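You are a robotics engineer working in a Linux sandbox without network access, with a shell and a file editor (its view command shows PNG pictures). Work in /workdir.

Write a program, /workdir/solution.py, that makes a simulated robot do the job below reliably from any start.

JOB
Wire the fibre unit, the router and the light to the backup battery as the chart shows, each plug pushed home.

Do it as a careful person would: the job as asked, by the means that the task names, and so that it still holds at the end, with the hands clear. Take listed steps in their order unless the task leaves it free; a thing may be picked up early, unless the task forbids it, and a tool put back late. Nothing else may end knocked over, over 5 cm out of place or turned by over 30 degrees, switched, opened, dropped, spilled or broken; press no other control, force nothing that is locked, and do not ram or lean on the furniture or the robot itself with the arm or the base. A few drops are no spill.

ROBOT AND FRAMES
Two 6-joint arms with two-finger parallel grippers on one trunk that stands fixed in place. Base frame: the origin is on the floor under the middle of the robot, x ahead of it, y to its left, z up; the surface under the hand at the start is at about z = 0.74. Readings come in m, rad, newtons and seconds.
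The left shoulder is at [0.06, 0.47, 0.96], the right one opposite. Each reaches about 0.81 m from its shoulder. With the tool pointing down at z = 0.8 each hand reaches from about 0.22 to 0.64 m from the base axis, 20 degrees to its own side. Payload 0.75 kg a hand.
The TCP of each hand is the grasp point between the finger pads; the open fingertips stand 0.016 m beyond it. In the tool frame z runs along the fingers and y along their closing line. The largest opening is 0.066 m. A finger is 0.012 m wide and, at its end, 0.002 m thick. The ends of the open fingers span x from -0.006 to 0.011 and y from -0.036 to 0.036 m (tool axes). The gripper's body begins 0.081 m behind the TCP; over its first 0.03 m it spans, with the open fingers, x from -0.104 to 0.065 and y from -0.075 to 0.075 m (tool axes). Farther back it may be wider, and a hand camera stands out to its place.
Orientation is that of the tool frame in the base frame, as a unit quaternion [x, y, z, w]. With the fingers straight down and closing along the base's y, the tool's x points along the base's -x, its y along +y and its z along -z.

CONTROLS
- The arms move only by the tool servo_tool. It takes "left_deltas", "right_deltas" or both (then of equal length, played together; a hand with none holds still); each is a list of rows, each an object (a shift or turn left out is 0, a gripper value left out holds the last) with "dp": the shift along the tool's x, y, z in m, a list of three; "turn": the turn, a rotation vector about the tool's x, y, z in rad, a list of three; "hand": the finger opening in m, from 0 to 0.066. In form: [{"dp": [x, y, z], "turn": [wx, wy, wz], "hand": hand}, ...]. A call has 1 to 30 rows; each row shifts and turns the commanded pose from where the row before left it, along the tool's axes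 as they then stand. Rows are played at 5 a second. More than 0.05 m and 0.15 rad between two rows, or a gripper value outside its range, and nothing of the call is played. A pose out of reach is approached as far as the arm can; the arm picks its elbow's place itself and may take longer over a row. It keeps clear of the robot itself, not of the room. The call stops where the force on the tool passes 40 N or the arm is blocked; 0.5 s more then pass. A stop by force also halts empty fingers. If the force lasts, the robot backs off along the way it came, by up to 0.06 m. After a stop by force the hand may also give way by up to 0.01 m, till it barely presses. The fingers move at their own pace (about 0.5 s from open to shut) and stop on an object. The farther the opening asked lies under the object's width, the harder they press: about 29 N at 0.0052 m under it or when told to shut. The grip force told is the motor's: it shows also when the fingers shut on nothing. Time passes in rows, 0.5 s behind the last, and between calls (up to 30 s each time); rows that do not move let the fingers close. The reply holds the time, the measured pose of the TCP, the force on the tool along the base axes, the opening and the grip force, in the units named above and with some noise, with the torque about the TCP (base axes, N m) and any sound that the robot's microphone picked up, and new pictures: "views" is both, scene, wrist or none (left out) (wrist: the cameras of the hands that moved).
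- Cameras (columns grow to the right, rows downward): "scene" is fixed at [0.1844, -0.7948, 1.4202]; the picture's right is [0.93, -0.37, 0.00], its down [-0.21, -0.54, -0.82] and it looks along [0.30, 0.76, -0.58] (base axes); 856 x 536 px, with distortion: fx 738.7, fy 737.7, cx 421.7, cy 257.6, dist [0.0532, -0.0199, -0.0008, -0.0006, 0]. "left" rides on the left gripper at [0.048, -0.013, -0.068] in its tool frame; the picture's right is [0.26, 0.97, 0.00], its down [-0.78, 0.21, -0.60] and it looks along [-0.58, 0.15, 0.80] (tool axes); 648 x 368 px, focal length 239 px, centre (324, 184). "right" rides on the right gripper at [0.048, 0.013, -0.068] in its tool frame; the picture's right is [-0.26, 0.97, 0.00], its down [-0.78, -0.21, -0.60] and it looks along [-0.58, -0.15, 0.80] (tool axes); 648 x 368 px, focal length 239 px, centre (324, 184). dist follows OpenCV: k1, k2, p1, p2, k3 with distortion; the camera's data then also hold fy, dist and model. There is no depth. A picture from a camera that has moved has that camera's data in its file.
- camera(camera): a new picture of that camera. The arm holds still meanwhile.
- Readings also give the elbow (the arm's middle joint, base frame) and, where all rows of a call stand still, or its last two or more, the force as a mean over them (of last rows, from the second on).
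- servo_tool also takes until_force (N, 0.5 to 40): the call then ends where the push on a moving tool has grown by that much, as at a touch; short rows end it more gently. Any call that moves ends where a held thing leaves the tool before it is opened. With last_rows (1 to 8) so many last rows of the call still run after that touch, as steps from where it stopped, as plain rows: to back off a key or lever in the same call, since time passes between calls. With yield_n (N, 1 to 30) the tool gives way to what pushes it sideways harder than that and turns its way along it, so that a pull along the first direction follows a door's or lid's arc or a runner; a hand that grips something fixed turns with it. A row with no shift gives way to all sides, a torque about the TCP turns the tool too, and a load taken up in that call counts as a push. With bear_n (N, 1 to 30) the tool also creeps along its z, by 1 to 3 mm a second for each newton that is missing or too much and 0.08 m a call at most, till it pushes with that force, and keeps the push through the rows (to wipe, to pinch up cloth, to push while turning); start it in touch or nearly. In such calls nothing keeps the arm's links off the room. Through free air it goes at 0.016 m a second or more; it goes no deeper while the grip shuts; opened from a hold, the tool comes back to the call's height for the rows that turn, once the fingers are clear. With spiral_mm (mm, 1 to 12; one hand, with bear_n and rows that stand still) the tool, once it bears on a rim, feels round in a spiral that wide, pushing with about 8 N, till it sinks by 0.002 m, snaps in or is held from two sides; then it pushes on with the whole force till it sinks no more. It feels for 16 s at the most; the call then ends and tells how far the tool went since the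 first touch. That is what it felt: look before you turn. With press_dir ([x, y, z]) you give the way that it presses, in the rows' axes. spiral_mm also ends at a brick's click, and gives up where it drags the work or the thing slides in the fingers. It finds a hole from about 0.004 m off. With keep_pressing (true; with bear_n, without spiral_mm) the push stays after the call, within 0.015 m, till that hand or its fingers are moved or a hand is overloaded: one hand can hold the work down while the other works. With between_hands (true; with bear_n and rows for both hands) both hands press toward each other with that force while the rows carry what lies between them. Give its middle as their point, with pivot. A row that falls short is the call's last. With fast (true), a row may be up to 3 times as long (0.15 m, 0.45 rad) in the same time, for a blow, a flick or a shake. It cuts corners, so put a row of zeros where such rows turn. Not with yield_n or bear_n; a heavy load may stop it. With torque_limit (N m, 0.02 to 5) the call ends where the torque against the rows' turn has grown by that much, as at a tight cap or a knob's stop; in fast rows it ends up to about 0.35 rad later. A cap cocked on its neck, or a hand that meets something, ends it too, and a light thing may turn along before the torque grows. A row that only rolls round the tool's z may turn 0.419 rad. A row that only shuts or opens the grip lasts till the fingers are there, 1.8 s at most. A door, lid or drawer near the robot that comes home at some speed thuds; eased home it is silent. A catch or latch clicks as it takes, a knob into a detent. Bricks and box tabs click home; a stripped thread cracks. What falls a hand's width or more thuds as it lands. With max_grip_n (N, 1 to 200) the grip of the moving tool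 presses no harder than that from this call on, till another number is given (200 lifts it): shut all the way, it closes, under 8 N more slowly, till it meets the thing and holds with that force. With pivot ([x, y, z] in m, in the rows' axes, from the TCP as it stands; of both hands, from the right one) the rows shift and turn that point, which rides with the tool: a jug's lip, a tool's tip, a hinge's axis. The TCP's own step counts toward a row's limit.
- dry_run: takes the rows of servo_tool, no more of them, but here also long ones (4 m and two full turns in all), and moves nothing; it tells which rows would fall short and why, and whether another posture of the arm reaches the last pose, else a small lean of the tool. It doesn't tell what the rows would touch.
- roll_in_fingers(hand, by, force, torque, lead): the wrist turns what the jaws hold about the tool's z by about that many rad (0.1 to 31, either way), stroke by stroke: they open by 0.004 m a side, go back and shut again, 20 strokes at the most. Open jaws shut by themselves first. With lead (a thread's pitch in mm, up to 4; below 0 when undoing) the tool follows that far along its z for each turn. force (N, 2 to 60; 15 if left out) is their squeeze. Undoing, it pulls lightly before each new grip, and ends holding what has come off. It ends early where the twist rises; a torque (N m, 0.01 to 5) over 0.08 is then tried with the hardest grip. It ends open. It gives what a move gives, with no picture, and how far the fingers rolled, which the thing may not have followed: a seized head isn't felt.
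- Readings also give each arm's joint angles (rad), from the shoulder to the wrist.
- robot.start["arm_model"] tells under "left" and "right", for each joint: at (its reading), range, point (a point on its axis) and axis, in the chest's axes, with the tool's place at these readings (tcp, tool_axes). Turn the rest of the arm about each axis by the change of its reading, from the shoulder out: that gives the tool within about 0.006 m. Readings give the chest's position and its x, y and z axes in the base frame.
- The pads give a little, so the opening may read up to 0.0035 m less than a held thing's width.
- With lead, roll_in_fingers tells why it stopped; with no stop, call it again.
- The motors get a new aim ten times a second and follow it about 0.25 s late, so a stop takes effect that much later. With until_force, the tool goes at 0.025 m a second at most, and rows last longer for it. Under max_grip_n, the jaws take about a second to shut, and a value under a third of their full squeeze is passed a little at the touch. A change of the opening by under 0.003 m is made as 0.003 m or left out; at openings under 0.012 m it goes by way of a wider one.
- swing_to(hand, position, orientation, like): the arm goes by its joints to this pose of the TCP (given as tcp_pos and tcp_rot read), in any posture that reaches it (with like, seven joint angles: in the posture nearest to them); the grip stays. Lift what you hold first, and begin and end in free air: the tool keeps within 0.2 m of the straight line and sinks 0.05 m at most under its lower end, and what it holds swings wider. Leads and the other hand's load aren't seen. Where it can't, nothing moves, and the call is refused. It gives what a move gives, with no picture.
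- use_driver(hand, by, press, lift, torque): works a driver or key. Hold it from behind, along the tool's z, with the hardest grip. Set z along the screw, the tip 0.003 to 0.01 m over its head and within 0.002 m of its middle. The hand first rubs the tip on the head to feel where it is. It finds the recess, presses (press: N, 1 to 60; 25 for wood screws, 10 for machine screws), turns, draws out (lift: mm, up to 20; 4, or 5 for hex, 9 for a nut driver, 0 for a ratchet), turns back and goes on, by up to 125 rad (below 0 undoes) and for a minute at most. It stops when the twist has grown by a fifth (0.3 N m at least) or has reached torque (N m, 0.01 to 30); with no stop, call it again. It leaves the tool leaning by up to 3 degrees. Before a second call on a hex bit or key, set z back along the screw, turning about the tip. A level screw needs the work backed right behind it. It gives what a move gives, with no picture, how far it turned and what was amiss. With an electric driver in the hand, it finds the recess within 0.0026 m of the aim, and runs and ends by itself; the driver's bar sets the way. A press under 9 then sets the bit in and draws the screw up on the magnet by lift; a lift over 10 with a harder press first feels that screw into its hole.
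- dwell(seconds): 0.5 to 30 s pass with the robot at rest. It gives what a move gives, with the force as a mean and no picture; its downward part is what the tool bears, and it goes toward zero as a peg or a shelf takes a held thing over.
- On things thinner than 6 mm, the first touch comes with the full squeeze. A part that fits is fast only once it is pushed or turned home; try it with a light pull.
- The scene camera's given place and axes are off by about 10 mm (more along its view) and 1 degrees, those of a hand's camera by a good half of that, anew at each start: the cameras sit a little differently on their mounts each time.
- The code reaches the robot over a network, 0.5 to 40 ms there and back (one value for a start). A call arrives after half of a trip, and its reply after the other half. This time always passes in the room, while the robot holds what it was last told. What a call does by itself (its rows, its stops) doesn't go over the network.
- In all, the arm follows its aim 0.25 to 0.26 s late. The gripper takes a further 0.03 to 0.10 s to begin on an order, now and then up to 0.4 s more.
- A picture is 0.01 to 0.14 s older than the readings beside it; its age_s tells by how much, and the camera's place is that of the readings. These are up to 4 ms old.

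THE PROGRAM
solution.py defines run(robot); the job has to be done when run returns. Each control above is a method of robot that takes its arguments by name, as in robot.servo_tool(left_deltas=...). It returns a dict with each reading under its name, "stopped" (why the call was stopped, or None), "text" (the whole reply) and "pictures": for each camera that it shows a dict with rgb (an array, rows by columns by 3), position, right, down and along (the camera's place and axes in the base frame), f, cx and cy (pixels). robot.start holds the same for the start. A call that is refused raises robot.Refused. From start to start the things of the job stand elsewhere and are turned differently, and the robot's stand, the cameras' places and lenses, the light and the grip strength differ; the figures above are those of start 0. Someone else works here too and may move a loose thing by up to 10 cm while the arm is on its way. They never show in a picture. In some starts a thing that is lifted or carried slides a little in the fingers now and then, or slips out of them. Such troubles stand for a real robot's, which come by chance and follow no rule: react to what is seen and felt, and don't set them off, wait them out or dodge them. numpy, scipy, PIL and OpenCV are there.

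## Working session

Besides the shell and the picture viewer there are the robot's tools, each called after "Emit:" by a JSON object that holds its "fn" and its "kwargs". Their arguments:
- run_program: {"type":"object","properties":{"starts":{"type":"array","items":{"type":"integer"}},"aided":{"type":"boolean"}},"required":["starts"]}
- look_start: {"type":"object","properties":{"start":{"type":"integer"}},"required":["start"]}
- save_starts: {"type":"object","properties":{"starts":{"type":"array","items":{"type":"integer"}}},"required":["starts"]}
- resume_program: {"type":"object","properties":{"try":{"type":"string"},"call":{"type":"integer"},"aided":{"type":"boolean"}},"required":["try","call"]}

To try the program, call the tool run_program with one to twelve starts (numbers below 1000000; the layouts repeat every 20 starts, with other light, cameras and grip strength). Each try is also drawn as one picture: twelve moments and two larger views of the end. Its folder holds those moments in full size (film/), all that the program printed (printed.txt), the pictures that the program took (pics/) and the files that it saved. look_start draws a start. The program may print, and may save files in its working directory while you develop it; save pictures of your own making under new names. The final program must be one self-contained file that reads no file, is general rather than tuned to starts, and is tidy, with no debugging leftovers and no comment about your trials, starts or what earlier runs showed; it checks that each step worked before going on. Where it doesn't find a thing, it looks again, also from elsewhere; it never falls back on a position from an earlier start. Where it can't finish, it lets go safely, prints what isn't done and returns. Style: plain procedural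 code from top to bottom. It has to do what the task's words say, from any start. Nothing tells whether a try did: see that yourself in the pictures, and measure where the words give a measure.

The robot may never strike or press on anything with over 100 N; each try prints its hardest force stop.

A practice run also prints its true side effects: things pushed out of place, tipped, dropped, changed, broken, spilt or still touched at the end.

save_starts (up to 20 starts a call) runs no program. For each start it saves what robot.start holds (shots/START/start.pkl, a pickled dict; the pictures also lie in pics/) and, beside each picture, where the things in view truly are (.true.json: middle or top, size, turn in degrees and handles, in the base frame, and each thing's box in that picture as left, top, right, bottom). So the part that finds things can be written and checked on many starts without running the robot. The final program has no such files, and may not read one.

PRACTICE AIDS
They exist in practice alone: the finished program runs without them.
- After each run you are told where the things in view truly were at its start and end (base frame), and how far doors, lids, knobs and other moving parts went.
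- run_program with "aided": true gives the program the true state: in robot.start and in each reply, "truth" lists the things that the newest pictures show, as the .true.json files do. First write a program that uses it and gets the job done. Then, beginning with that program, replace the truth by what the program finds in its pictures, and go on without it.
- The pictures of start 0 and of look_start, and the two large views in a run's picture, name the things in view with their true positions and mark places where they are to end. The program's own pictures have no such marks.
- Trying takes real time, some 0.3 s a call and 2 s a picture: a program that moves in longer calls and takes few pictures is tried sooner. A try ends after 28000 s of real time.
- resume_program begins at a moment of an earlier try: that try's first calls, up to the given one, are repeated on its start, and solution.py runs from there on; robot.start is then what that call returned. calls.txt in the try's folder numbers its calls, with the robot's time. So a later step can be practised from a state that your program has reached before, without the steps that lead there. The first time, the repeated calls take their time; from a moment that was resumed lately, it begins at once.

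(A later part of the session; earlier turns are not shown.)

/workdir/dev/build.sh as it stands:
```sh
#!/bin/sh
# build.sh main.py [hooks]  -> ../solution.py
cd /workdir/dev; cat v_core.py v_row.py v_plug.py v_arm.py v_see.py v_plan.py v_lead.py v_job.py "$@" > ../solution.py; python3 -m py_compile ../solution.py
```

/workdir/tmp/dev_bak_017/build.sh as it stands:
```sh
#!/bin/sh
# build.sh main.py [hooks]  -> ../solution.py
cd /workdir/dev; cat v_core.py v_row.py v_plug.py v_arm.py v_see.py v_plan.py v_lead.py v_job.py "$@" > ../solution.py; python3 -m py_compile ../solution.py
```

```bash
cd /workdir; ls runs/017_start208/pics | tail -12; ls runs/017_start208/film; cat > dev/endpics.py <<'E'
import sys,glob,cv2,numpy as np
rows=[]
for d in sys.argv[1:]:
    f=sorted(glob.glob(f'/workdir/runs/{d}/pics/*right*.png')+glob.glob(f'/workdir/runs/{d}/pics/*right*.jpg'))[-4:]
    T=[]
    for p in f:
        im=cv2.imread(p)[::-1,::-1][60:290,200:450]
        im=cv2.resize(im,None,fx=1.5,fy=1.5,interpolation=cv2.INTER_CUBIC); im=(255*(im/255.)**.75).astype(np.uint8)
        cv2.putText(im,d[-3:]+' '+p.split('/')[-1][:3],(4,16),0,.55,(0,255,255),2);T.append(im)
    rows.append(np.hstack(T))
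cv2.imwrite('/workdir/tmp/a.png',np.vstack(rows))
E
python3 dev/endpics.py 017_start203 017_start205 017_start206 017_start208
```

```text
554_left.json
554_left.png
558_left.json
558_left.png
562_right.json
562_right.png
565_right.json
565_right.png
568_right.json
568_right.png
571_right.json
571_right.png
00_0s.png
01_23s.png
02_61s.png
03_98s.png
04_142s.png
05_195s.png
06_279s.png
07_347s.png
08_479s.png
09_592s.png
10_772s.png
11_843s.png
```

View /workdir/tmp/a.png

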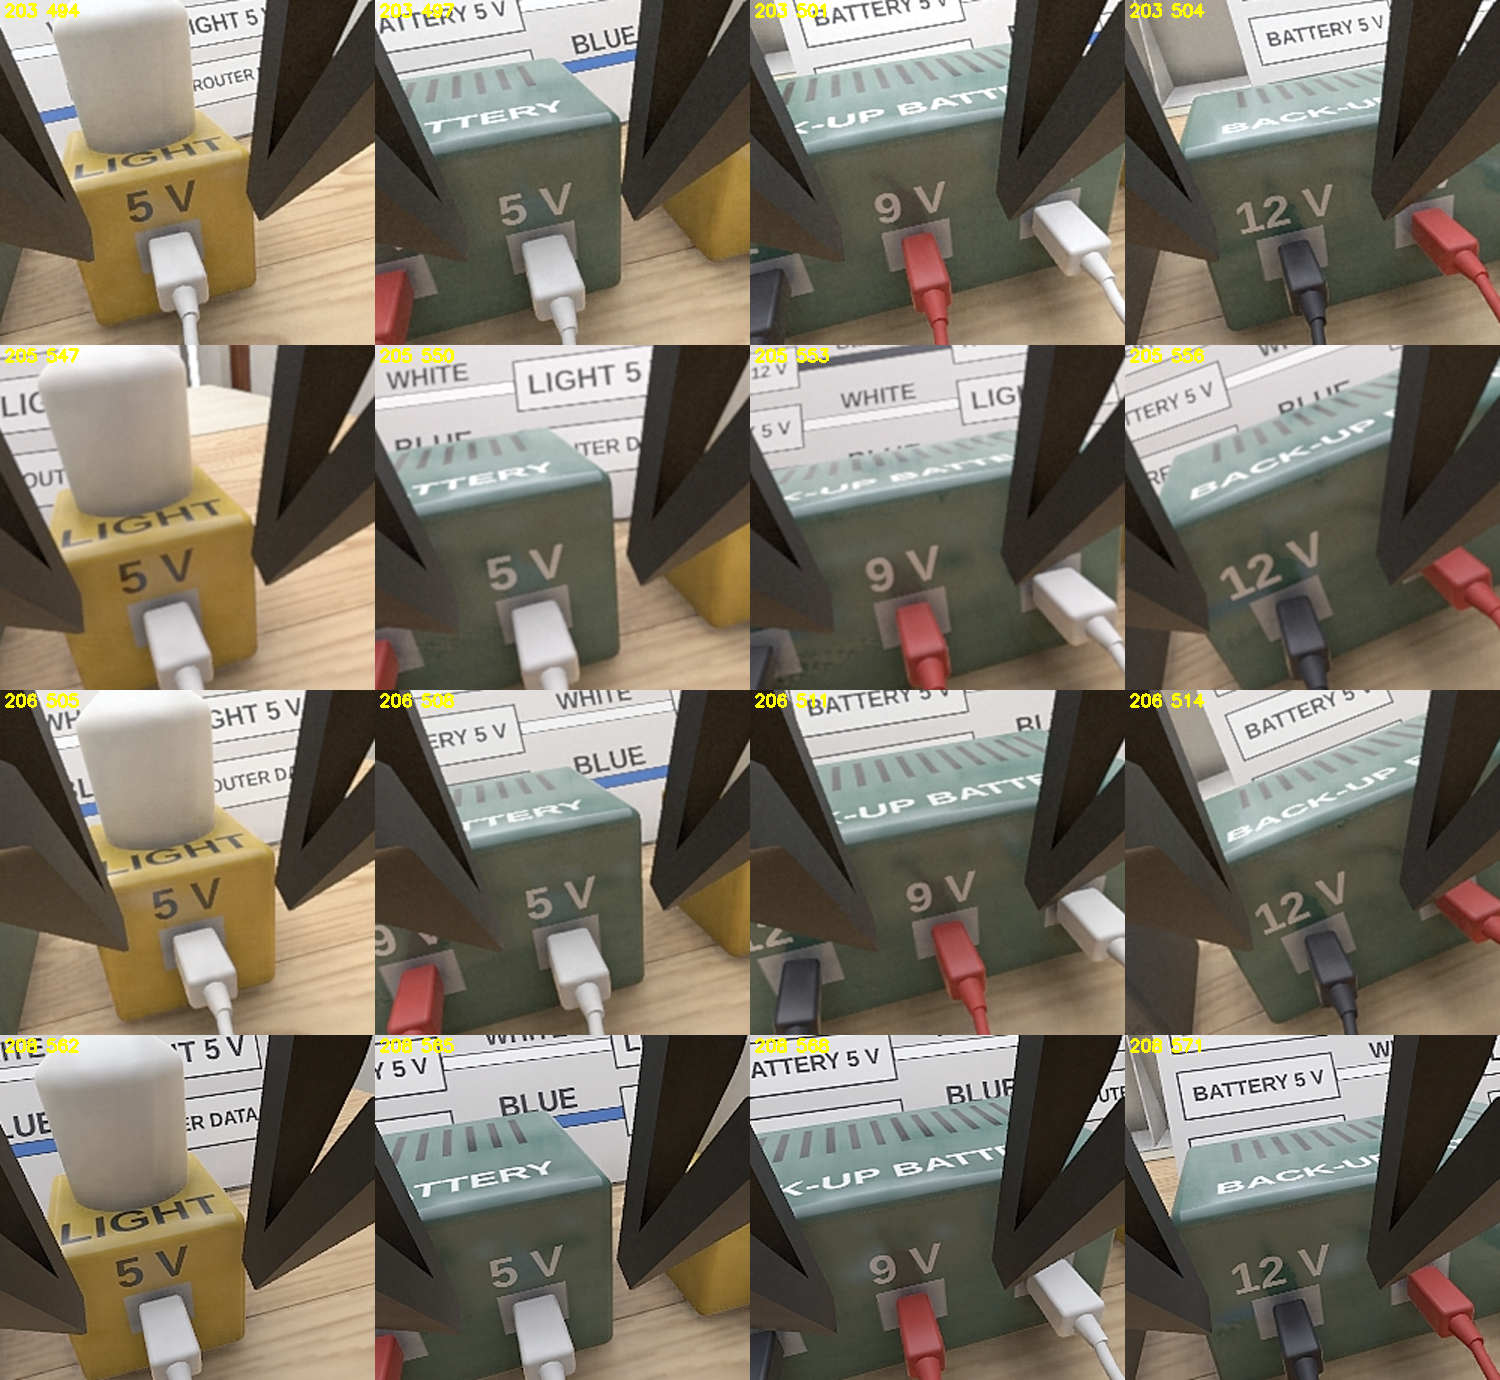

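Emit:
{"fn": "run_program", "kwargs": {"starts": [210,211,212,213,214,215,216,217,218,219], "aided": false}}

```text
start 210: the program ran to its end; ended at 788 s after 493 calls; force stops 0; side effects: none; picture: runs/018_start210/film.png
truly, at the start (base frame, m): blue lead middle [0.429, 0.224, 0.743]; blue plug middle [0.396, 0.357, 0.746], turned 14.0 degrees; blue plug middle [0.462, 0.09, 0.746], turned -166.0 degrees; black lead middle [0.361, 0.048, 0.743]; black plug middle [0.353, 0.193, 0.746], turned 3.0 degrees; black plug middle [0.37, -0.098, 0.746], turned -177.0 degrees; red lead middle [0.326, 0.037, 0.742]; red plug middle [0.352, 0.292, 0.746], turned -6.0 degrees; red plug middle [0.3, -0.217, 0.746], turned 174.0 degrees; white lead middle [0.426, -0.205, 0.743]; white plug middle [0.459, -0.063, 0.746], turned -13.0 degrees; white plug middle [0.394, -0.347, 0.746], turned 167.0 degrees
truly, at the end (base frame, m): blue lead middle [0.417, 0.194, 0.768]; blue plug middle [0.492, 0.247, 0.776], turned -89.0 degrees; blue plug middle [0.492, 0.149, 0.776], turned -90.0 degrees; black lead middle [0.413, 0.026, 0.766]; black plug middle [0.491, 0.081, 0.776], turned -90.0 degrees; black plug middle [0.49, -0.024, 0.776], turned -91.0 degrees; red lead middle [0.405, 0.111, 0.754]; red plug middle [0.49, 0.303, 0.776], turned -89.0 degrees; red plug middle [0.49, -0.08, 0.776], turned -91.0 degrees; white lead middle [0.414, -0.196, 0.767]; white plug middle [0.49, -0.136, 0.776], turned -90.0 degrees; white plug middle [0.49, -0.25, 0.776], turned -91.0 degrees
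All eight plugs are home.

start 211: the program ran to its end; ended at 837 s after 524 calls; force stops 1, the hardest at 40 N; side effects: none; picture: runs/018_start211/film.png
truly, at the start (base frame, m): blue lead middle [0.442, 0.199, 0.743]; blue plug middle [0.445, 0.337, 0.746], turned -1.0 degrees; blue plug middle [0.438, 0.062, 0.746], turned 179.0 degrees; black lead middle [0.47, 0.012, 0.743]; black plug middle [0.465, 0.158, 0.746], turned 2.0 degrees; black plug middle [0.475, -0.134, 0.746], turned -178.0 degrees; red lead middle [0.318, 0.011, 0.742]; red plug middle [0.348, 0.265, 0.746], turned -7.0 degrees; red plug middle [0.288, -0.243, 0.746], turned 173.0 degrees; white lead middle [0.44, -0.152, 0.743]; white plug middle [0.48, -0.012, 0.747], turned -17.0 degrees; white plug middle [0.402, -0.292, 0.746], turned 164.0 degrees
truly, at the end (base frame, m): blue lead middle [0.417, 0.197, 0.768]; blue plug middle [0.492, 0.248, 0.776], turned -91.0 degrees; blue plug middle [0.492, 0.149, 0.776], turned -90.0 degrees; black lead middle [0.413, 0.025, 0.767]; black plug middle [0.491, 0.081, 0.776], turned -90.0 degrees; black plug middle [0.489, -0.024, 0.776], turned -90.0 degrees; red lead middle [0.405, 0.111, 0.755]; red plug middle [0.49, 0.303, 0.776], turned -90.0 degrees; red plug middle [0.491, -0.079, 0.776], turned -91.0 degrees; white lead middle [0.414, -0.194, 0.767]; white plug middle [0.49, -0.25, 0.776], turned -89.0 degrees
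All eight plugs are home.

start 212: the program ran to its end; ended at 784 s after 492 calls; force stops 0; side effects: none; picture: runs/018_start212/film.png
truly, at the start (base frame, m): blue lead middle [0.523, 0.148, 0.743]; blue plug middle [0.517, 0.285, 0.746], turned 3.0 degrees; blue plug middle [0.529, 0.01, 0.746], turned -177.0 degrees; black lead middle [0.459, 0.033, 0.743]; black plug middle [0.415, 0.172, 0.746], turned 18.0 degrees; black plug middle [0.503, -0.106, 0.746], turned -162.0 degrees; red lead middle [0.38, 0.068, 0.742]; red plug middle [0.332, 0.319, 0.746], turned 11.0 degrees; red plug middle [0.429, -0.183, 0.746], turned -169.0 degrees; white lead middle [0.402, -0.243, 0.743]; white plug middle [0.387, -0.098, 0.746], turned 6.0 degrees; white plug middle [0.418, -0.388, 0.746], turned -174.0 degrees
truly, at the end (base frame, m): blue lead middle [0.467, 0.194, 0.769]; blue plug middle [0.541, 0.247, 0.776], turned -89.0 degrees; blue plug middle [0.542, 0.149, 0.777], turned -91.0 degrees; black lead middle [0.463, 0.024, 0.768]; black plug middle [0.539, 0.081, 0.776], turned -89.0 degrees; black plug middle [0.541, -0.024, 0.776], turned -91.0 degrees; red lead middle [0.456, 0.111, 0.755]; red plug middle [0.54, 0.303, 0.776], turned -89.0 degrees; red plug middle [0.54, -0.08, 0.776], turned -90.0 degrees; white lead middle [0.464, -0.197, 0.767]; white plug middle [0.54, -0.136, 0.776], turned -89.0 degrees; white plug middle [0.54, -0.25, 0.776], turned -89.0 degrees
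All eight plugs are home.

start 213: the program ran to its end; ended at 781 s after 495 calls; force stops 1, the hardest at 40 N; side effects: none; picture: runs/018_start213/film.png
truly, at the start (base frame, m): blue lead middle [0.472, 0.161, 0.743]; blue plug middle [0.448, 0.296, 0.746], turned 8.0 degrees; blue plug middle [0.508, 0.028, 0.746], turned -161.0 degrees; black lead middle [0.432, -0.084, 0.743]; black plug middle [0.444, 0.061, 0.746], turned -5.0 degrees; black plug middle [0.421, -0.23, 0.746], turned 175.0 degrees; red lead middle [0.392, 0.165, 0.742]; red plug middle [0.426, 0.419, 0.746], turned -9.0 degrees; red plug middle [0.361, -0.089, 0.746], turned 173.0 degrees; white lead middle [0.458, -0.228, 0.743]; white plug middle [0.489, -0.085, 0.746], turned -12.0 degrees; white plug middle [0.428, -0.37, 0.746], turned 168.0 degrees
truly, at the end (base frame, m): blue lead middle [0.468, 0.194, 0.768]; blue plug middle [0.542, 0.247, 0.776], turned -90.0 degrees; blue plug middle [0.542, 0.149, 0.776], turned -89.0 degrees; black lead middle [0.463, 0.025, 0.768]; black plug middle [0.539, 0.081, 0.776], turned -91.0 degrees; black plug middle [0.541, -0.024, 0.776], turned -89.0 degrees; red lead middle [0.455, 0.111, 0.755]; red plug middle [0.541, 0.303, 0.776], turned -89.0 degrees; red plug middle [0.54, -0.08, 0.776], turned -90.0 degrees; white lead middle [0.464, -0.195, 0.764]; white plug middle [0.54, -0.135, 0.775], turned -92.0 degrees; white plug middle [0.54, -0.25, 0.776], turned -89.0 degrees
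All eight plugs are home.

start 214: the program ran to its end; ended at 757 s after 494 calls; force stops 0; side effects: none; picture: runs/018_start214/film.png
truly, at the start (base frame, m): blue lead middle [0.414, 0.189, 0.743]; blue plug middle [0.364, 0.317, 0.746], turned 21.0 degrees; blue plug middle [0.464, 0.061, 0.746], turned -159.0 degrees; black lead middle [0.437, 0.0, 0.743]; black plug middle [0.402, 0.142, 0.746], turned 14.0 degrees; black plug middle [0.472, -0.141, 0.746], turned -166.0 degrees; red lead middle [0.307, 0.119, 0.742]; red plug middle [0.311, 0.374, 0.746], turned -1.0 degrees; red plug middle [0.303, -0.137, 0.746], turned 179.0 degrees; white lead middle [0.361, -0.17, 0.743]; white plug middle [0.334, -0.026, 0.746], turned 10.0 degrees; white plug middle [0.387, -0.313, 0.746], turned -170.0 degrees; wiring chart middle [0.75, -0.244, 0.873], turned -103.0 degrees
truly, at the end (base frame, m): blue lead middle [0.417, 0.193, 0.769]; blue plug middle [0.492, 0.246, 0.776], turned -88.0 degrees; blue plug middle [0.492, 0.149, 0.777], turned -90.0 degrees; black lead middle [0.413, 0.024, 0.768]; black plug middle [0.491, 0.081, 0.776], turned -90.0 degrees; black plug middle [0.49, -0.024, 0.776], turned -90.0 degrees; red lead middle [0.406, 0.111, 0.756]; red plug middle [0.49, 0.303, 0.777], turned -90.0 degrees; red plug middle [0.49, -0.08, 0.776], turned -91.0 degrees; white lead middle [0.414, -0.197, 0.766]; white plug middle [0.49, -0.25, 0.776], turned -89.0 degrees
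All eight plugs are home.

start 215: the program ran to its end; ended at 803 s after 528 calls; force stops 0; side effects: none; picture: runs/018_start215/film.png
truly, at the start (base frame, m): blue lead middle [0.423, 0.18, 0.743]; blue plug middle [0.419, 0.318, 0.746], turned 1.0 degrees; blue plug middle [0.426, 0.043, 0.746], turned -179.0 degrees; black lead middle [0.48, -0.111, 0.743]; black plug middle [0.475, 0.035, 0.746], turned 1.0 degrees; black plug middle [0.476, -0.257, 0.746], turned 174.0 degrees; red lead middle [0.358, -0.033, 0.742]; red plug middle [0.34, 0.222, 0.746], turned 4.0 degrees; red plug middle [0.377, -0.288, 0.746], turned -176.0 degrees; white lead middle [0.422, -0.28, 0.743]; white plug middle [0.453, -0.138, 0.746], turned -10.0 degrees; white plug middle [0.385, -0.42, 0.746], turned 165.0 degrees; wiring chart middle [0.76, -0.303, 0.873], turned -92.0 degrees
truly, at the end (base frame, m): blue lead middle [0.417, 0.144, 0.769]; blue plug middle [0.492, 0.197, 0.776], turned -90.0 degrees; blue plug middle [0.492, 0.099, 0.776], turned -89.0 degrees; black lead middle [0.413, -0.026, 0.769]; black plug middle [0.491, 0.031, 0.776], turned -90.0 degrees; black plug middle [0.49, -0.074, 0.777], turned -89.0 degrees; red lead middle [0.405, 0.06, 0.755]; red plug middle [0.49, 0.252, 0.776], turned -88.0 degrees; red plug middle [0.49, -0.13, 0.777], turned -90.0 degrees; white lead middle [0.414, -0.247, 0.768]; white plug middle [0.49, -0.186, 0.776], turned -90.0 degrees; white plug middle [0.49, -0.3, 0.777], turned -90.0 degrees
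All eight plugs are home.

start 216: the program ran to its end; ended at 1098 s after 637 calls; force stops 0; side effects: none; picture: runs/018_start216/film.png
truly, at the start (base frame, m): blue lead middle [0.478, 0.075, 0.743]; blue plug middle [0.488, 0.212, 0.746], turned -4.0 degrees; blue plug middle [0.468, -0.062, 0.746], turned 176.0 degrees; black lead middle [0.357, -0.124, 0.744]; black plug middle [0.3, 0.008, 0.746], turned 14.0 degrees; black plug middle [0.446, -0.237, 0.746], turned -134.0 degrees; red lead middle [0.388, 0.022, 0.742]; red plug middle [0.428, 0.274, 0.746], turned -8.0 degrees; red plug middle [0.354, -0.23, 0.746], turned -178.0 degrees; white lead middle [0.446, -0.193, 0.745]; white plug middle [0.532, -0.077, 0.746], turned -43.0 degrees; white plug middle [0.389, -0.325, 0.747], turned 165.0 degrees
truly, at the end (base frame, m): blue lead middle [0.467, 0.145, 0.769]; blue plug middle [0.542, 0.197, 0.776], turned -91.0 degrees; blue plug middle [0.542, 0.099, 0.776], turned -90.0 degrees; black lead middle [0.464, -0.024, 0.767]; black plug middle [0.541, 0.031, 0.776], turned -90.0 degrees; black plug middle [0.541, -0.074, 0.776], turned -89.0 degrees; red lead middle [0.455, 0.061, 0.755]; red plug middle [0.54, 0.253, 0.777], turned -90.0 degrees; white lead middle [0.465, -0.247, 0.764]
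something lies in the way beside the black plug
All eight plugs are home.

start 217: the program ran to its end; ended at 814 s after 511 calls; force stops 0; side effects: none; picture: runs/018_start217/film.png
truly, at the start (base frame, m): blue lead middle [0.437, 0.15, 0.743]; blue plug middle [0.408, 0.284, 0.746], turned 12.0 degrees; blue plug middle [0.466, 0.016, 0.746], turned -168.0 degrees; black lead middle [0.385, 0.006, 0.743]; black plug middle [0.352, 0.148, 0.746], turned 13.0 degrees; black plug middle [0.419, -0.136, 0.746], turned -167.0 degrees; red lead middle [0.301, 0.005, 0.742]; red plug middle [0.299, 0.261, 0.746], turned 1.0 degrees; red plug middle [0.304, -0.251, 0.746], turned -179.0 degrees; white lead middle [0.341, -0.061, 0.743]; white plug middle [0.341, 0.085, 0.746], turned 0.0 degrees; white plug middle [0.341, -0.206, 0.746], turned 180.0 degrees
truly, at the end (base frame, m): blue lead middle [0.417, 0.144, 0.77]; blue plug middle [0.492, 0.197, 0.776], turned -89.0 degrees; blue plug middle [0.492, 0.099, 0.776], turned -89.0 degrees; black lead middle [0.413, -0.026, 0.768]; black plug middle [0.491, 0.031, 0.776], turned -90.0 degrees; black plug middle [0.491, -0.074, 0.776], turned -90.0 degrees; red lead middle [0.405, 0.06, 0.754]; red plug middle [0.491, 0.253, 0.776], turned -89.0 degrees; red plug middle [0.49, -0.129, 0.776], turned -92.0 degrees; white lead middle [0.422, -0.26, 0.763]; white plug middle [0.49, -0.186, 0.776], turned -90.0 degrees; white plug middle [0.49, -0.3, 0.775], turned -91.0 degrees
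All eight plugs are home.

start 218: the program ran to its end; ended at 738 s after 461 calls; force stops 0; side effects: none; picture: runs/018_start218/film.png
truly, at the start (base frame, m): blue lead middle [0.485, 0.106, 0.743]; blue plug middle [0.456, 0.241, 0.746], turned 12.0 degrees; blue plug middle [0.513, -0.028, 0.746], turned -168.0 degrees; black lead middle [0.407, -0.059, 0.743]; black plug middle [0.39, 0.085, 0.746], turned 14.0 degrees; black plug middle [0.413, -0.204, 0.746], turned -177.0 degrees; red lead middle [0.335, 0.067, 0.742]; red plug middle [0.353, 0.323, 0.746], turned -4.0 degrees; red plug middle [0.316, -0.188, 0.746], turned 176.0 degrees; white lead middle [0.454, -0.152, 0.744]; white plug middle [0.365, -0.043, 0.747], turned 54.0 degrees; white plug middle [0.498, -0.288, 0.746], turned -173.0 degrees
truly, at the end (base frame, m): blue lead middle [0.468, 0.195, 0.768]; blue plug middle [0.542, 0.247, 0.776], turned -90.0 degrees; blue plug middle [0.542, 0.149, 0.776], turned -90.0 degrees; black lead middle [0.463, 0.026, 0.768]; black plug middle [0.541, 0.081, 0.776], turned -90.0 degrees; black plug middle [0.54, -0.024, 0.777], turned -91.0 degrees; red lead middle [0.455, 0.111, 0.755]; red plug middle [0.541, 0.303, 0.776], turned -90.0 degrees; red plug middle [0.54, -0.079, 0.776], turned -91.0 degrees; white lead middle [0.464, -0.196, 0.766]; white plug middle [0.54, -0.136, 0.776], turned -90.0 degrees; white plug middle [0.54, -0.25, 0.775], turned -89.0 degrees
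All eight plugs are home.

start 219: the program ran to its end; ended at 780 s after 499 calls; force stops 0; side effects: none; picture: runs/018_start219/film.png
truly, at the start (base frame, m): blue lead middle [0.495, 0.102, 0.743]; blue plug middle [0.47, 0.237, 0.746], turned 11.0 degrees; blue plug middle [0.521, -0.034, 0.746], turned -169.0 degrees; black lead middle [0.42, 0.034, 0.743]; black plug middle [0.396, 0.177, 0.746], turned 9.0 degrees; black plug middle [0.443, -0.11, 0.746], turned -171.0 degrees; red lead middle [0.35, 0.027, 0.742]; red plug middle [0.368, 0.282, 0.746], turned -4.0 degrees; red plug middle [0.332, -0.228, 0.746], turned 176.0 degrees; white lead middle [0.424, -0.101, 0.743]; white plug middle [0.388, 0.04, 0.746], turned 14.0 degrees; white plug middle [0.459, -0.242, 0.746], turned -166.0 degrees
truly, at the end (base frame, m): blue lead middle [0.467, 0.195, 0.77]; blue plug middle [0.542, 0.247, 0.776], turned -91.0 degrees; blue plug middle [0.542, 0.149, 0.777], turned -91.0 degrees; black lead middle [0.463, 0.025, 0.767]; black plug middle [0.54, 0.081, 0.776], turned -89.0 degrees; black plug middle [0.541, -0.024, 0.776], turned -90.0 degrees; red lead middle [0.456, 0.112, 0.755]; red plug middle [0.54, 0.303, 0.776], turned -90.0 degrees; red plug middle [0.54, -0.08, 0.776], turned -91.0 degrees; white lead middle [0.464, -0.196, 0.767]; white plug middle [0.54, -0.136, 0.776], turned -90.0 degrees; white plug middle [0.54, -0.25, 0.776], turned -90.0 degrees
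All eight plugs are home.
```

```bash
cd /workdir; md5sum solution.py runs/018_start219/solution.py runs/017_start200/solution.py; python3 dev/endpics.py 018_start211 018_start214 018_start216 018_start217; head -5 runs/018_start211/calls.txt | cut -c1-220; for s in 211 213 216; do echo == $s; grep -n -i "stop\|pop\|thud" runs/018_start$s/calls.txt | cut -c1-260 | head; done; grep -il "thud\|pop\|left the tool" runs/01[78]_start*/calls.txt
```

```text
7d69a08bdf14f44bb5871ac547f2da50  solution.py
7d69a08bdf14f44bb5871ac547f2da50  runs/018_start219/solution.py
7d69a08bdf14f44bb5871ac547f2da50  runs/017_start200/solution.py
1 2.8 s servo_tool
2 4.3 s servo_tool
3 5.4 s servo_tool
4 6.1 s servo_tool
5 7.3 s servo_tool
== 211
== 213
== 216
```

View /workdir/tmp/a.png

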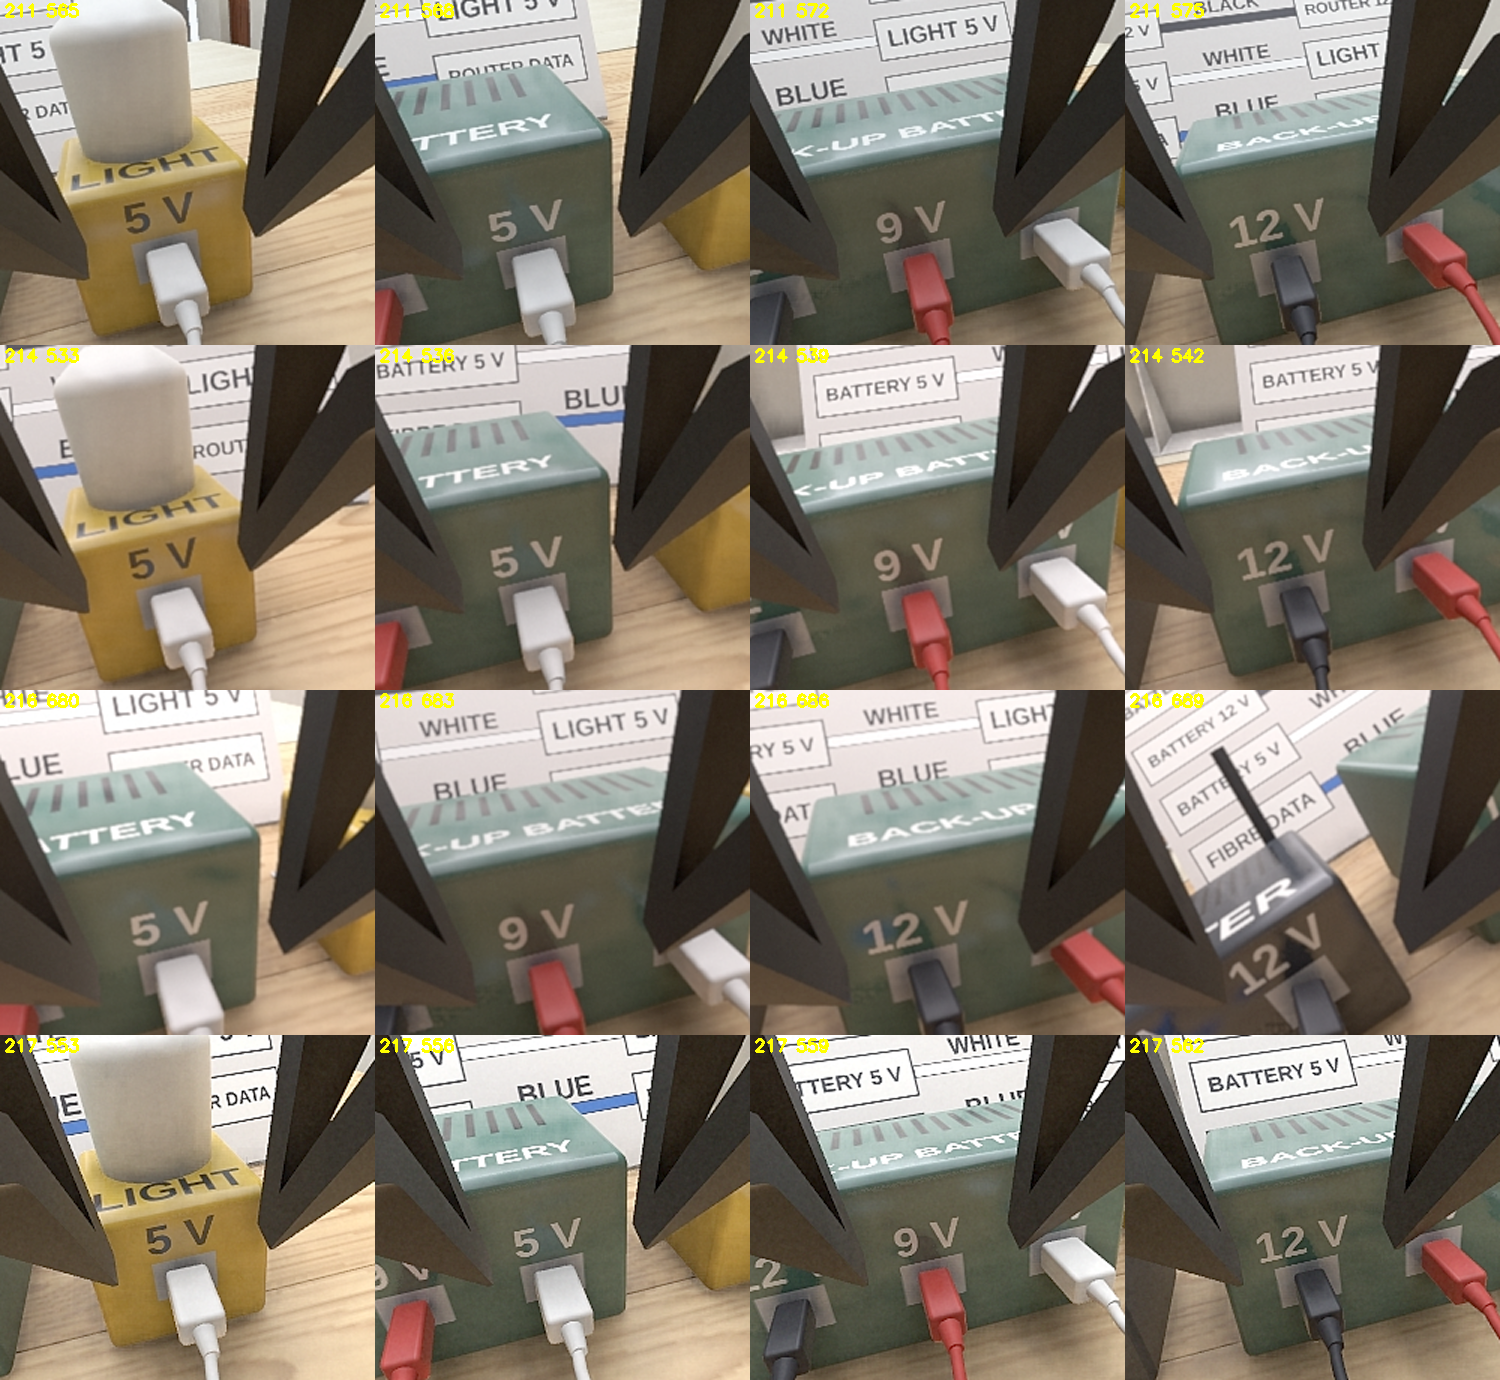

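```bash
cd /workdir; cp solution.py tmp/final_solution.py
python3 - <<'E'
import glob,cv2,numpy as np
f=sorted(glob.glob('/workdir/runs/018_start216/pics/*right*.png'))[-5]
a=cv2.imread(f)[::-1,::-1]; a=cv2.resize(a[60:368,150:500],None,fx=2,fy=2,interpolation=cv2.INTER_CUBIC)
b=cv2.imread(sorted(glob.glob('/workdir/runs/018_start216/film/*'))[-1]); b=cv2.resize(b,(int(b.shape[1]*a.shape[0]/b.shape[0]),a.shape[0]))
cv2.imwrite('/workdir/tmp/a.png',np.hstack([a,b])); print(f)
E
cd dev; ./build.sh hooks.py trace.py
```

```text
/workdir/runs/018_start216/pics/677_right.png
```

View /workdir/tmp/a.png

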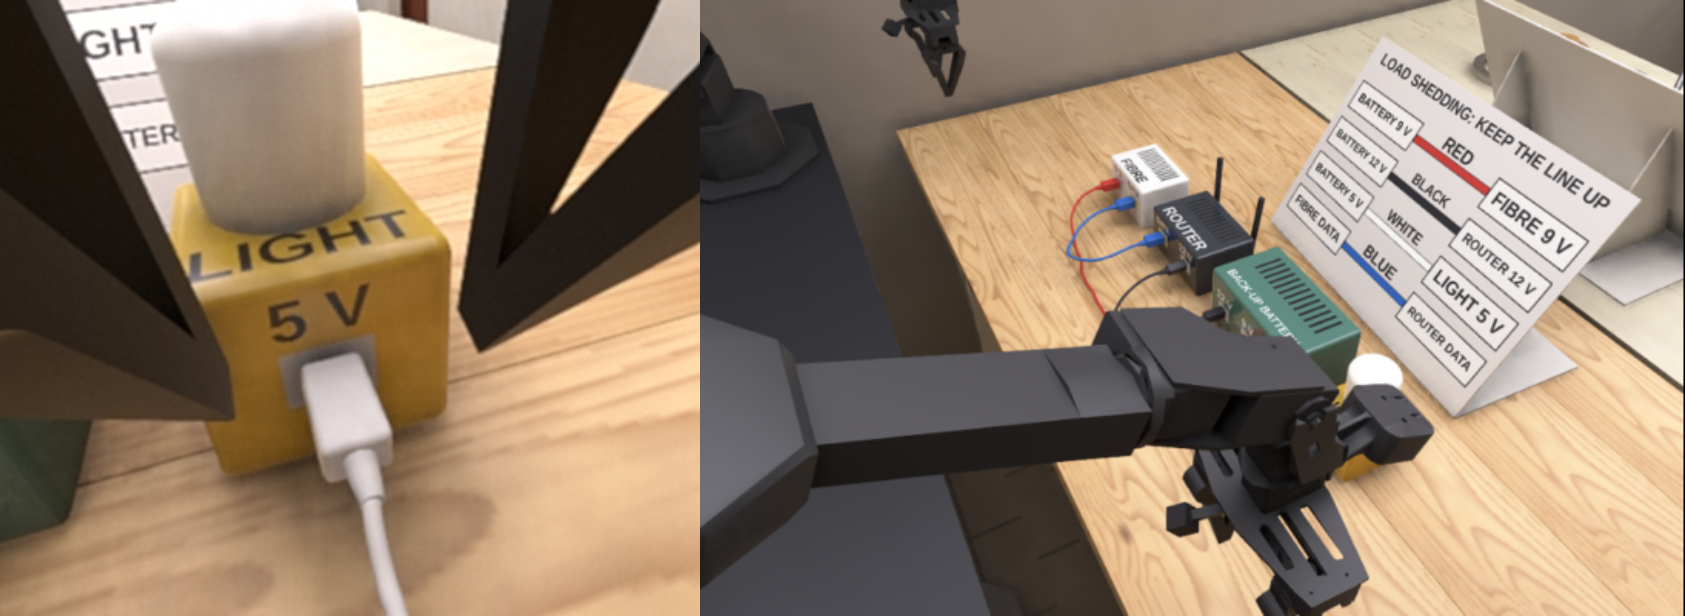

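Emit:
{"fn": "run_program", "kwargs": {"starts": [211,213,216,212], "aided": true}}

```text
start 211: the program ran to its end; ended at 1257 s after 835 calls; force stops 0; side effects: none; picture: runs/019_start211/film.png
truly, at the start (base frame, m): blue lead middle [0.442, 0.199, 0.743]; blue plug middle [0.445, 0.337, 0.746], turned -1.0 degrees; blue plug middle [0.438, 0.062, 0.746], turned 179.0 degrees; black lead middle [0.47, 0.012, 0.743]; black plug middle [0.465, 0.158, 0.746], turned 2.0 degrees; black plug middle [0.475, -0.134, 0.746], turned -178.0 degrees; red lead middle [0.318, 0.011, 0.742]; red plug middle [0.348, 0.265, 0.746], turned -7.0 degrees; red plug middle [0.288, -0.243, 0.746], turned 173.0 degrees; white lead middle [0.44, -0.152, 0.743]; white plug middle [0.48, -0.012, 0.747], turned -17.0 degrees; white plug middle [0.402, -0.292, 0.746], turned 164.0 degrees
truly, at the end (base frame, m): blue lead middle [0.417, 0.194, 0.769]; blue plug middle [0.492, 0.247, 0.776], turned -89.0 degrees; blue plug middle [0.492, 0.149, 0.776], turned -89.0 degrees; black lead middle [0.413, 0.025, 0.769]; black plug middle [0.49, 0.081, 0.776], turned -91.0 degrees; black plug middle [0.491, -0.024, 0.777], turned -90.0 degrees; red lead middle [0.405, 0.112, 0.755]; red plug middle [0.489, 0.303, 0.776], turned -90.0 degrees; red plug middle [0.49, -0.079, 0.776], turned -91.0 degrees; white lead middle [0.415, -0.197, 0.762]; white plug middle [0.49, -0.251, 0.776], turned -87.0 degrees
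the white plug did not enter battery 5 V
the fingers did not close on the white cable
the white plug did not enter battery 5 V
All eight plugs are home.

start 213: the program ran to its end; ended at 782 s after 496 calls; force stops 0; side effects: none; picture: runs/019_start213/film.png
truly, at the start (base frame, m): blue lead middle [0.472, 0.161, 0.743]; blue plug middle [0.448, 0.296, 0.746], turned 8.0 degrees; blue plug middle [0.508, 0.028, 0.746], turned -161.0 degrees; black lead middle [0.432, -0.084, 0.743]; black plug middle [0.444, 0.061, 0.746], turned -5.0 degrees; black plug middle [0.421, -0.23, 0.746], turned 175.0 degrees; red lead middle [0.392, 0.165, 0.742]; red plug middle [0.426, 0.419, 0.746], turned -9.0 degrees; red plug middle [0.361, -0.089, 0.746], turned 173.0 degrees; white lead middle [0.458, -0.228, 0.743]; white plug middle [0.489, -0.085, 0.746], turned -12.0 degrees; white plug middle [0.428, -0.37, 0.746], turned 168.0 degrees
truly, at the end (base frame, m): blue lead middle [0.468, 0.194, 0.769]; blue plug middle [0.542, 0.247, 0.776], turned -90.0 degrees; blue plug middle [0.542, 0.149, 0.777], turned -90.0 degrees; black lead middle [0.463, 0.026, 0.768]; black plug middle [0.541, 0.081, 0.776], turned -90.0 degrees; black plug middle [0.54, -0.024, 0.776], turned -91.0 degrees; red lead middle [0.455, 0.111, 0.755]; red plug middle [0.54, 0.303, 0.776], turned -89.0 degrees; red plug middle [0.541, -0.08, 0.776], turned -90.0 degrees; white lead middle [0.464, -0.196, 0.767]; white plug middle [0.54, -0.136, 0.776], turned -90.0 degrees; white plug middle [0.54, -0.25, 0.776], turned -89.0 degrees
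All eight plugs are home.

start 216: the program ran to its end; ended at 1206 s after 678 calls; force stops 0; side effects: none; picture: runs/019_start216/film.png
truly, at the start (base frame, m): blue lead middle [0.478, 0.075, 0.743]; blue plug middle [0.488, 0.212, 0.746], turned -4.0 degrees; blue plug middle [0.468, -0.062, 0.746], turned 176.0 degrees; black lead middle [0.357, -0.124, 0.744]; black plug middle [0.3, 0.008, 0.746], turned 14.0 degrees; black plug middle [0.446, -0.237, 0.746], turned -134.0 degrees; red lead middle [0.388, 0.022, 0.742]; red plug middle [0.428, 0.274, 0.746], turned -8.0 degrees; red plug middle [0.354, -0.23, 0.746], turned -178.0 degrees; white lead middle [0.446, -0.193, 0.745]; white plug middle [0.532, -0.077, 0.746], turned -43.0 degrees; white plug middle [0.389, -0.325, 0.747], turned 165.0 degrees
truly, at the end (base frame, m): blue lead middle [0.467, 0.144, 0.769]; blue plug middle [0.541, 0.197, 0.776], turned -90.0 degrees; blue plug middle [0.542, 0.099, 0.776], turned -90.0 degrees; black lead middle [0.463, -0.025, 0.767]; black plug middle [0.54, 0.031, 0.776], turned -89.0 degrees; black plug middle [0.541, -0.074, 0.776], turned -90.0 degrees; red lead middle [0.456, 0.062, 0.755]; red plug middle [0.541, 0.253, 0.776], turned -90.0 degrees; white lead middle [0.464, -0.247, 0.767]
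the fingers did not close on the black cable
the black plug is no longer where it was seen
All eight plugs are home.

start 212: the program ran to its end; ended at 785 s after 493 calls; force stops 0; side effects: none; picture: runs/019_start212/film.png
truly, at the start (base frame, m): blue lead middle [0.523, 0.148, 0.743]; blue plug middle [0.517, 0.285, 0.746], turned 3.0 degrees; blue plug middle [0.529, 0.01, 0.746], turned -177.0 degrees; black lead middle [0.459, 0.033, 0.743]; black plug middle [0.415, 0.172, 0.746], turned 18.0 degrees; black plug middle [0.503, -0.106, 0.746], turned -162.0 degrees; red lead middle [0.38, 0.068, 0.742]; red plug middle [0.332, 0.319, 0.746], turned 11.0 degrees; red plug middle [0.429, -0.183, 0.746], turned -169.0 degrees; white lead middle [0.402, -0.243, 0.743]; white plug middle [0.387, -0.098, 0.746], turned 6.0 degrees; white plug middle [0.418, -0.388, 0.746], turned -174.0 degrees
truly, at the end (base frame, m): blue lead middle [0.467, 0.194, 0.769]; blue plug middle [0.542, 0.247, 0.776], turned -90.0 degrees; blue plug middle [0.542, 0.149, 0.776], turned -91.0 degrees; black lead middle [0.463, 0.024, 0.768]; black plug middle [0.54, 0.081, 0.776], turned -89.0 degrees; black plug middle [0.541, -0.024, 0.776], turned -90.0 degrees; red lead middle [0.455, 0.112, 0.755]; red plug middle [0.541, 0.303, 0.776], turned -89.0 degrees; red plug middle [0.541, -0.08, 0.776], turned -90.0 degrees; white lead middle [0.464, -0.197, 0.768]; white plug middle [0.54, -0.136, 0.776], turned -90.0 degrees; white plug middle [0.54, -0.25, 0.776], turned -90.0 degrees
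All eight plugs are home.
```

```bash
cd /workdir; cp tmp/final_solution.py solution.py; md5sum solution.py; grep -n "STEP\|TROUBLE\|closed\|push white\|seat battery 5" runs/019_start211/out.txt | cut -c1-250 | head -60; for s in 211 212 213 216; do grep -c "'snap'" runs/019_start$s/out.txt; done; grep -A6 "fibre 9 V'" runs/019_start211/out.txt | grep push | cut -c1-200; grep "seat fibre 9" runs/019_start211/out.txt
```

```text
7d69a08bdf14f44bb5871ac547f2da50  solution.py
8:43 STEP ('left', {'action': 'shift', 'plug': '-39.6 159.4 6.0 91.0 0.0 0.0', 'spot': '-170.0 248.5 6.5 51.6 0.0 0.0', 'trouble': 2.05, 'socket': 'router 12 V', 'total': 3.12, 'tilt': 0.3, 'roll': -0.15, 'cost': 0.3}) cpu 17
12:53  closed 0.012 off 0.4 0.4 0.4 0.2 -0.0 -8.6 [ 1.5 -1.6  3.4]
15:76 STEP ('left', {'action': 'pull', 'plug': '-191.6 183.1 6.5 96.4 0.0 0.0', 'spot': '-199.4 252.7 6.5 96.4 0.0 0.0', 'trouble': 1.5, 'socket': 'battery 12 V', 'total': 1.75, 'tilt': 0.1, 'roll': 0.0, 'cost': 0.0}) cpu 33
20:100 STEP ('right', {'action': 'insert', 'plug': '-119.3 -212.0 7.0 -79.2 0.0 0.0', 'trouble': 1.01, 'socket': 'light 5 V', 'total': 1.57, 'tilt': 0.47, 'roll': 0.0, 'seat_roll': 0.0, 'cost': 0.03}) cpu 49
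24:110  closed 0.016 off -0.1 -0.2 0.9 -0.1 0.2 0.1 [-0.4  0.3  6.3]
26:131  push white True 0:-9.5 4:-7.9 4:-6.6 4:-6.4 8:-5.4 8:-5.2 12:-4.4 16:-2.0* 8:-1.3 0:-1.4 max 21 yz [(-0.1, 0.1), (0.1, 0.1), (0.2, 0.3)]
29:150 STEP ('right', {'action': 'insert', 'plug': '-126.1 -22.7 6.3 82.0 0.0 0.0', 'trouble': 0.78, 'socket': 'battery 5 V', 'total': 1.3, 'tilt': 0.47, 'roll': 0.0, 'seat_roll': 0.0, 'cost': 0.05}) cpu 60
33:160  closed 0.016 off 0.0 -0.7 4.0 0.1 0.0 -0.1 [-6.6 -7.6  3.3]
34:178  push white False 0:-10.9 4:-11.1 8:-10.8 12:-10.8 14:-10.9 16:-10.8 0:-10.9 max 34 yz [(1.6, -0.9), (1.7, -1.0), (1.8, -0.6)]
35:192  push white False 0:-10.8 4:-10.8 8:-10.7 12:-10.8 16:-10.6 16:-10.5 0:-10.7 max 35 yz [(1.0, -2.4), (0.7, -2.7), (1.4, -3.8)]
36:207  push white False 0:-9.9 4:-8.4 4:-6.6 4:-6.8 8:-6.6 12:-6.6 14:-6.4 0:-6.6 max 30 yz [(0.6, 1.3), (0.2, 1.3), (0.5, 1.3)]
37:220  push white False 0:-10.9 4:-10.9 8:-10.9 12:-11.0 16:-11.1 0:-11.1 max 32 yz [(2.9, -0.3), (2.9, -0.1), (3.3, -0.3)]
38:235  push white False 0:-10.0 4:-8.7 4:-7.8 8:-7.1 12:-6.9 14:-6.9 16:-6.8 0:-6.8 max 32 yz [(-0.4, 0.4), (0.3, 0.2), (0.2, 0.7)]
39:249  push white False 0:-11.3 4:-11.3 8:-11.2 12:-11.2 16:-11.2 16:-10.9 0:-11.1 max 35 yz [(0.6, -3.8), (0.7, -4.1), (1.1, -5.6)]
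40:263  push white False 0:-10.5 4:-9.1 4:-8.8 8:-8.4 12:-8.3 16:-8.0 0:-7.9 max 34 yz [(-0.5, 1.2), (-0.3, 3.2), (-0.2, 3.3)]
41:265 TROUBLE insert the white plug did not enter battery 5 V
45:283 STEP ('right', {'action': 'pull', 'plug': '-119.3 -134.4 6.5 -79.2 0.0 0.0', 'spot': '-159.4 -191.7 6.5 -79.2 0.0 0.0', 'trouble': 1.5, 'socket': 'battery 5 V', 'total': 2.06, 'tilt': 0.1, 'roll': 0.0, 'cost': 0.0}) cpu 75
46:289 TROUBLE pull_cable the fingers did not close on the white cable
50:306 STEP ('right', {'action': 'insert', 'plug': '-127.2 -24.0 6.3 90.0 0.0 0.0', 'trouble': 1.87, 'socket': 'battery 5 V', 'total': 2.39, 'tilt': 0.47, 'roll': 0.0, 'seat_roll': 0.0, 'cost': 0.07}) cpu 89
54:316  closed 0.0158 off -0.6 0.8 2.7 0.4 0.0 -0.2 [-7.2 -7.3  2.8]
55:335  push white False 0:-14.1 4:-14.0 8:-13.8 12:-13.9 14:-13.8 16:-13.7 16:-13.5 0:-13.6 max 39 yz [(-0.7, -2.9), (-0.9, -2.5), (-0.4, -3.4)]
56:348  push white False 0:-13.9 4:-13.9 8:-13.7 12:-13.7 16:-13.3 0:-13.4 max 31 yz [(1.4, -3.9), (1.3, -3.6), (1.3, -3.7)]
57:363  push white False 0:-13.3 4:-13.4 8:-12.9 10:-12.8 12:-12.7 12:-12.8 16:-12.6 0:-12.7 max 37 yz [(2.6, -0.2), (4.0, -0.9), (5.6, -1.9)]
58:377  push white False 0:-12.7 4:-12.8 8:-12.7 12:-12.6 14:-12.5 14:-12.7 0:-12.9 max 36 yz [(2.8, -1.2), (2.7, -1.4), (3.3, -1.9)]
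59:391  push white False 0:-13.0 4:-13.3 8:-12.9 12:-12.9 14:-12.5 14:-12.5 0:-12.7 max 36 yz [(-0.0, -1.1), (0.2, -1.5), (0.6, -2.4)]
60:404  push white False 0:-12.5 4:-12.5 8:-12.4 12:-12.5 16:-12.5 0:-12.2 max 33 yz [(1.2, -4.0), (1.5, -4.4), (2.6, -4.0)]
61:417  push white False 0:-12.9 4:-12.7 8:-12.7 12:-12.6 16:-12.7 0:-12.9 max 31 yz [(0.5, 1.9), (0.1, 2.3), (0.5, 2.0)]
62:419 TROUBLE insert the white plug did not enter battery 5 V
66:437 STEP ('right', {'action': 'shift', 'plug': '-130.1 -24.5 7.6 91.5 0.0 0.0', 'spot': '-170.0 -88.1 6.5 51.6 0.0 0.0', 'trouble': 3.0, 'socket': 'battery 5 V', 'total': 3.43, 'tilt': 0.3, 'roll': 0.0, 'cost': 0.0}) cpu 104
70:447  closed 0.016 off -1.7 -1.4 4.8 -0.2 -0.1 0.1 [-5.7 -7.4  3.5]
72:470 STEP ('left', {'action': 'insert', 'plug': '-65.2 37.5 5.7 -90.9 0.0 0.0', 'trouble': 0.13, 'socket': 'router data', 'total': 0.37, 'tilt': 0.27, 'roll': 0.0, 'seat_roll': 0.0, 'cost': 0.32}) cpu 111
76:480  closed 0.0148 off 1.6 1.2 -0.2 -0.4 -0.1 0.3 [-4.3  4.2  3. ]
81:523 STEP ('left', {'action': 'insert', 'plug': '-191.4 209.9 6.7 88.4 0.0 0.0', 'trouble': 0.07, 'socket': 'router 12 V', 'total': 0.27, 'tilt': 0.47, 'roll': 0.0, 'seat_roll': 0.0, 'cost': 0.0}) cpu 119
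85:533  closed 0.012 off 0.2 -0.2 -0.6 -0.1 0.1 -0.1 [-2.1  0.8  8.6]
90:574 STEP ('left', {'action': 'insert', 'plug': '-78.3 336.8 6.2 60.8 0.0 0.0', 'trouble': 0.02, 'socket': 'fibre data', 'total': 0.24, 'tilt': 0.47, 'roll': 0.0, 'seat_roll': 0.0, 'cost': 0.05}) cpu 126
94:584  closed 0.0148 off 1.1 1.7 -0.6 0.5 0.1 0.2 [-0.5  0.2  3.7]
99:625 STEP ('right', {'action': 'insert', 'plug': '-114.5 -142.1 6.8 -66.6 0.0 0.0', 'trouble': 0.15, 'socket': 'battery 12 V', 'total': 0.21, 'tilt': 0.47, 'roll': 0.0, 'seat_roll': 0.0, 'cost': 0.38}) cpu 134
103:636  closed 0.012 off -0.1 1.8 0.5 -0.1 0.1 0.2 [0.7 3.6 7.5]
108:677 STEP ('right', {'action': 'insert', 'plug': '-218.3 -269.0 6.1 -96.6 0.0 0.0', 'trouble': 0.01, 'socket': 'battery 9 V', 'total': 0.06, 'tilt': 0.47, 'roll': 0.0, 'seat_roll': 0.0, 'cost': 0.02}) cpu 139
112:687  closed 0.012 off 0.6 -0.4 0.2 0.3 0.1 0.1 [-1.6 -0.6  5.2]
117:726 STEP ('left', {'action': 'insert', 'plug': '-146.4 302.0 6.5 79.9 0.0 0.0', 'trouble': 0.09, 'socket': 'fibre 9 V', 'total': 0.13, 'tilt': 0.37, 'roll': 0.0, 'seat_roll': 0.0, 'cost': 0.21}) cpu 144
121:736  closed 0.012 off 0.4 -1.3 -0.3 -0.0 0.0 0.1 [ 0.1 -1.3  6.9]
126:775 STEP ('right', {'action': 'insert', 'plug': '-177.5 -75.9 6.5 76.3 0.0 0.0', 'trouble': 0.05, 'socket': 'battery 5 V', 'total': 0.05, 'tilt': 0.37, 'roll': 0.0, 'seat_roll': 0.0, 'cost': 0.13}) cpu 150
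130:785  closed 0.016 off 1.0 -0.9 0.6 -0.2 -0.3 -0.1 [-5.1 -6.6  3. ]
132:804  push white True 0:-10.0 4:-9.3 8:-8.0 8:-7.1 12:-5.3 12:-3.1* 8:-2.8 0:-2.8 max 25 yz [(0.4, 0.2), (-0.3, 0.2), (-0.0, 0.1)]
133:808  seat battery 5 V -1.0 -148.3 36.7 -0.3 -1.6 -0.6 s0.96
139:828  seat battery 5 V -0.7 -148.3 36.7 -0.1 -2.6 -0.2 s0.99
8
8
8
8
756  push red True 0:-9.7 0:-8.6 0:-8.0 4:-7.0 8:-6.1 12:-5.2 16:-2.2* 8:-1.9 0:-2.0 max 22 yz [(0.2, 0.2), (0.5, 0.2), (0.3, 0.5)]
760  seat fibre 9 V -0.7 290.8 36.0 -0.1 0.5 0.7 s0.98
812  seat fibre 9 V -1.1 290.8 36.1 0.2 0.4 0.9 s0.98
```

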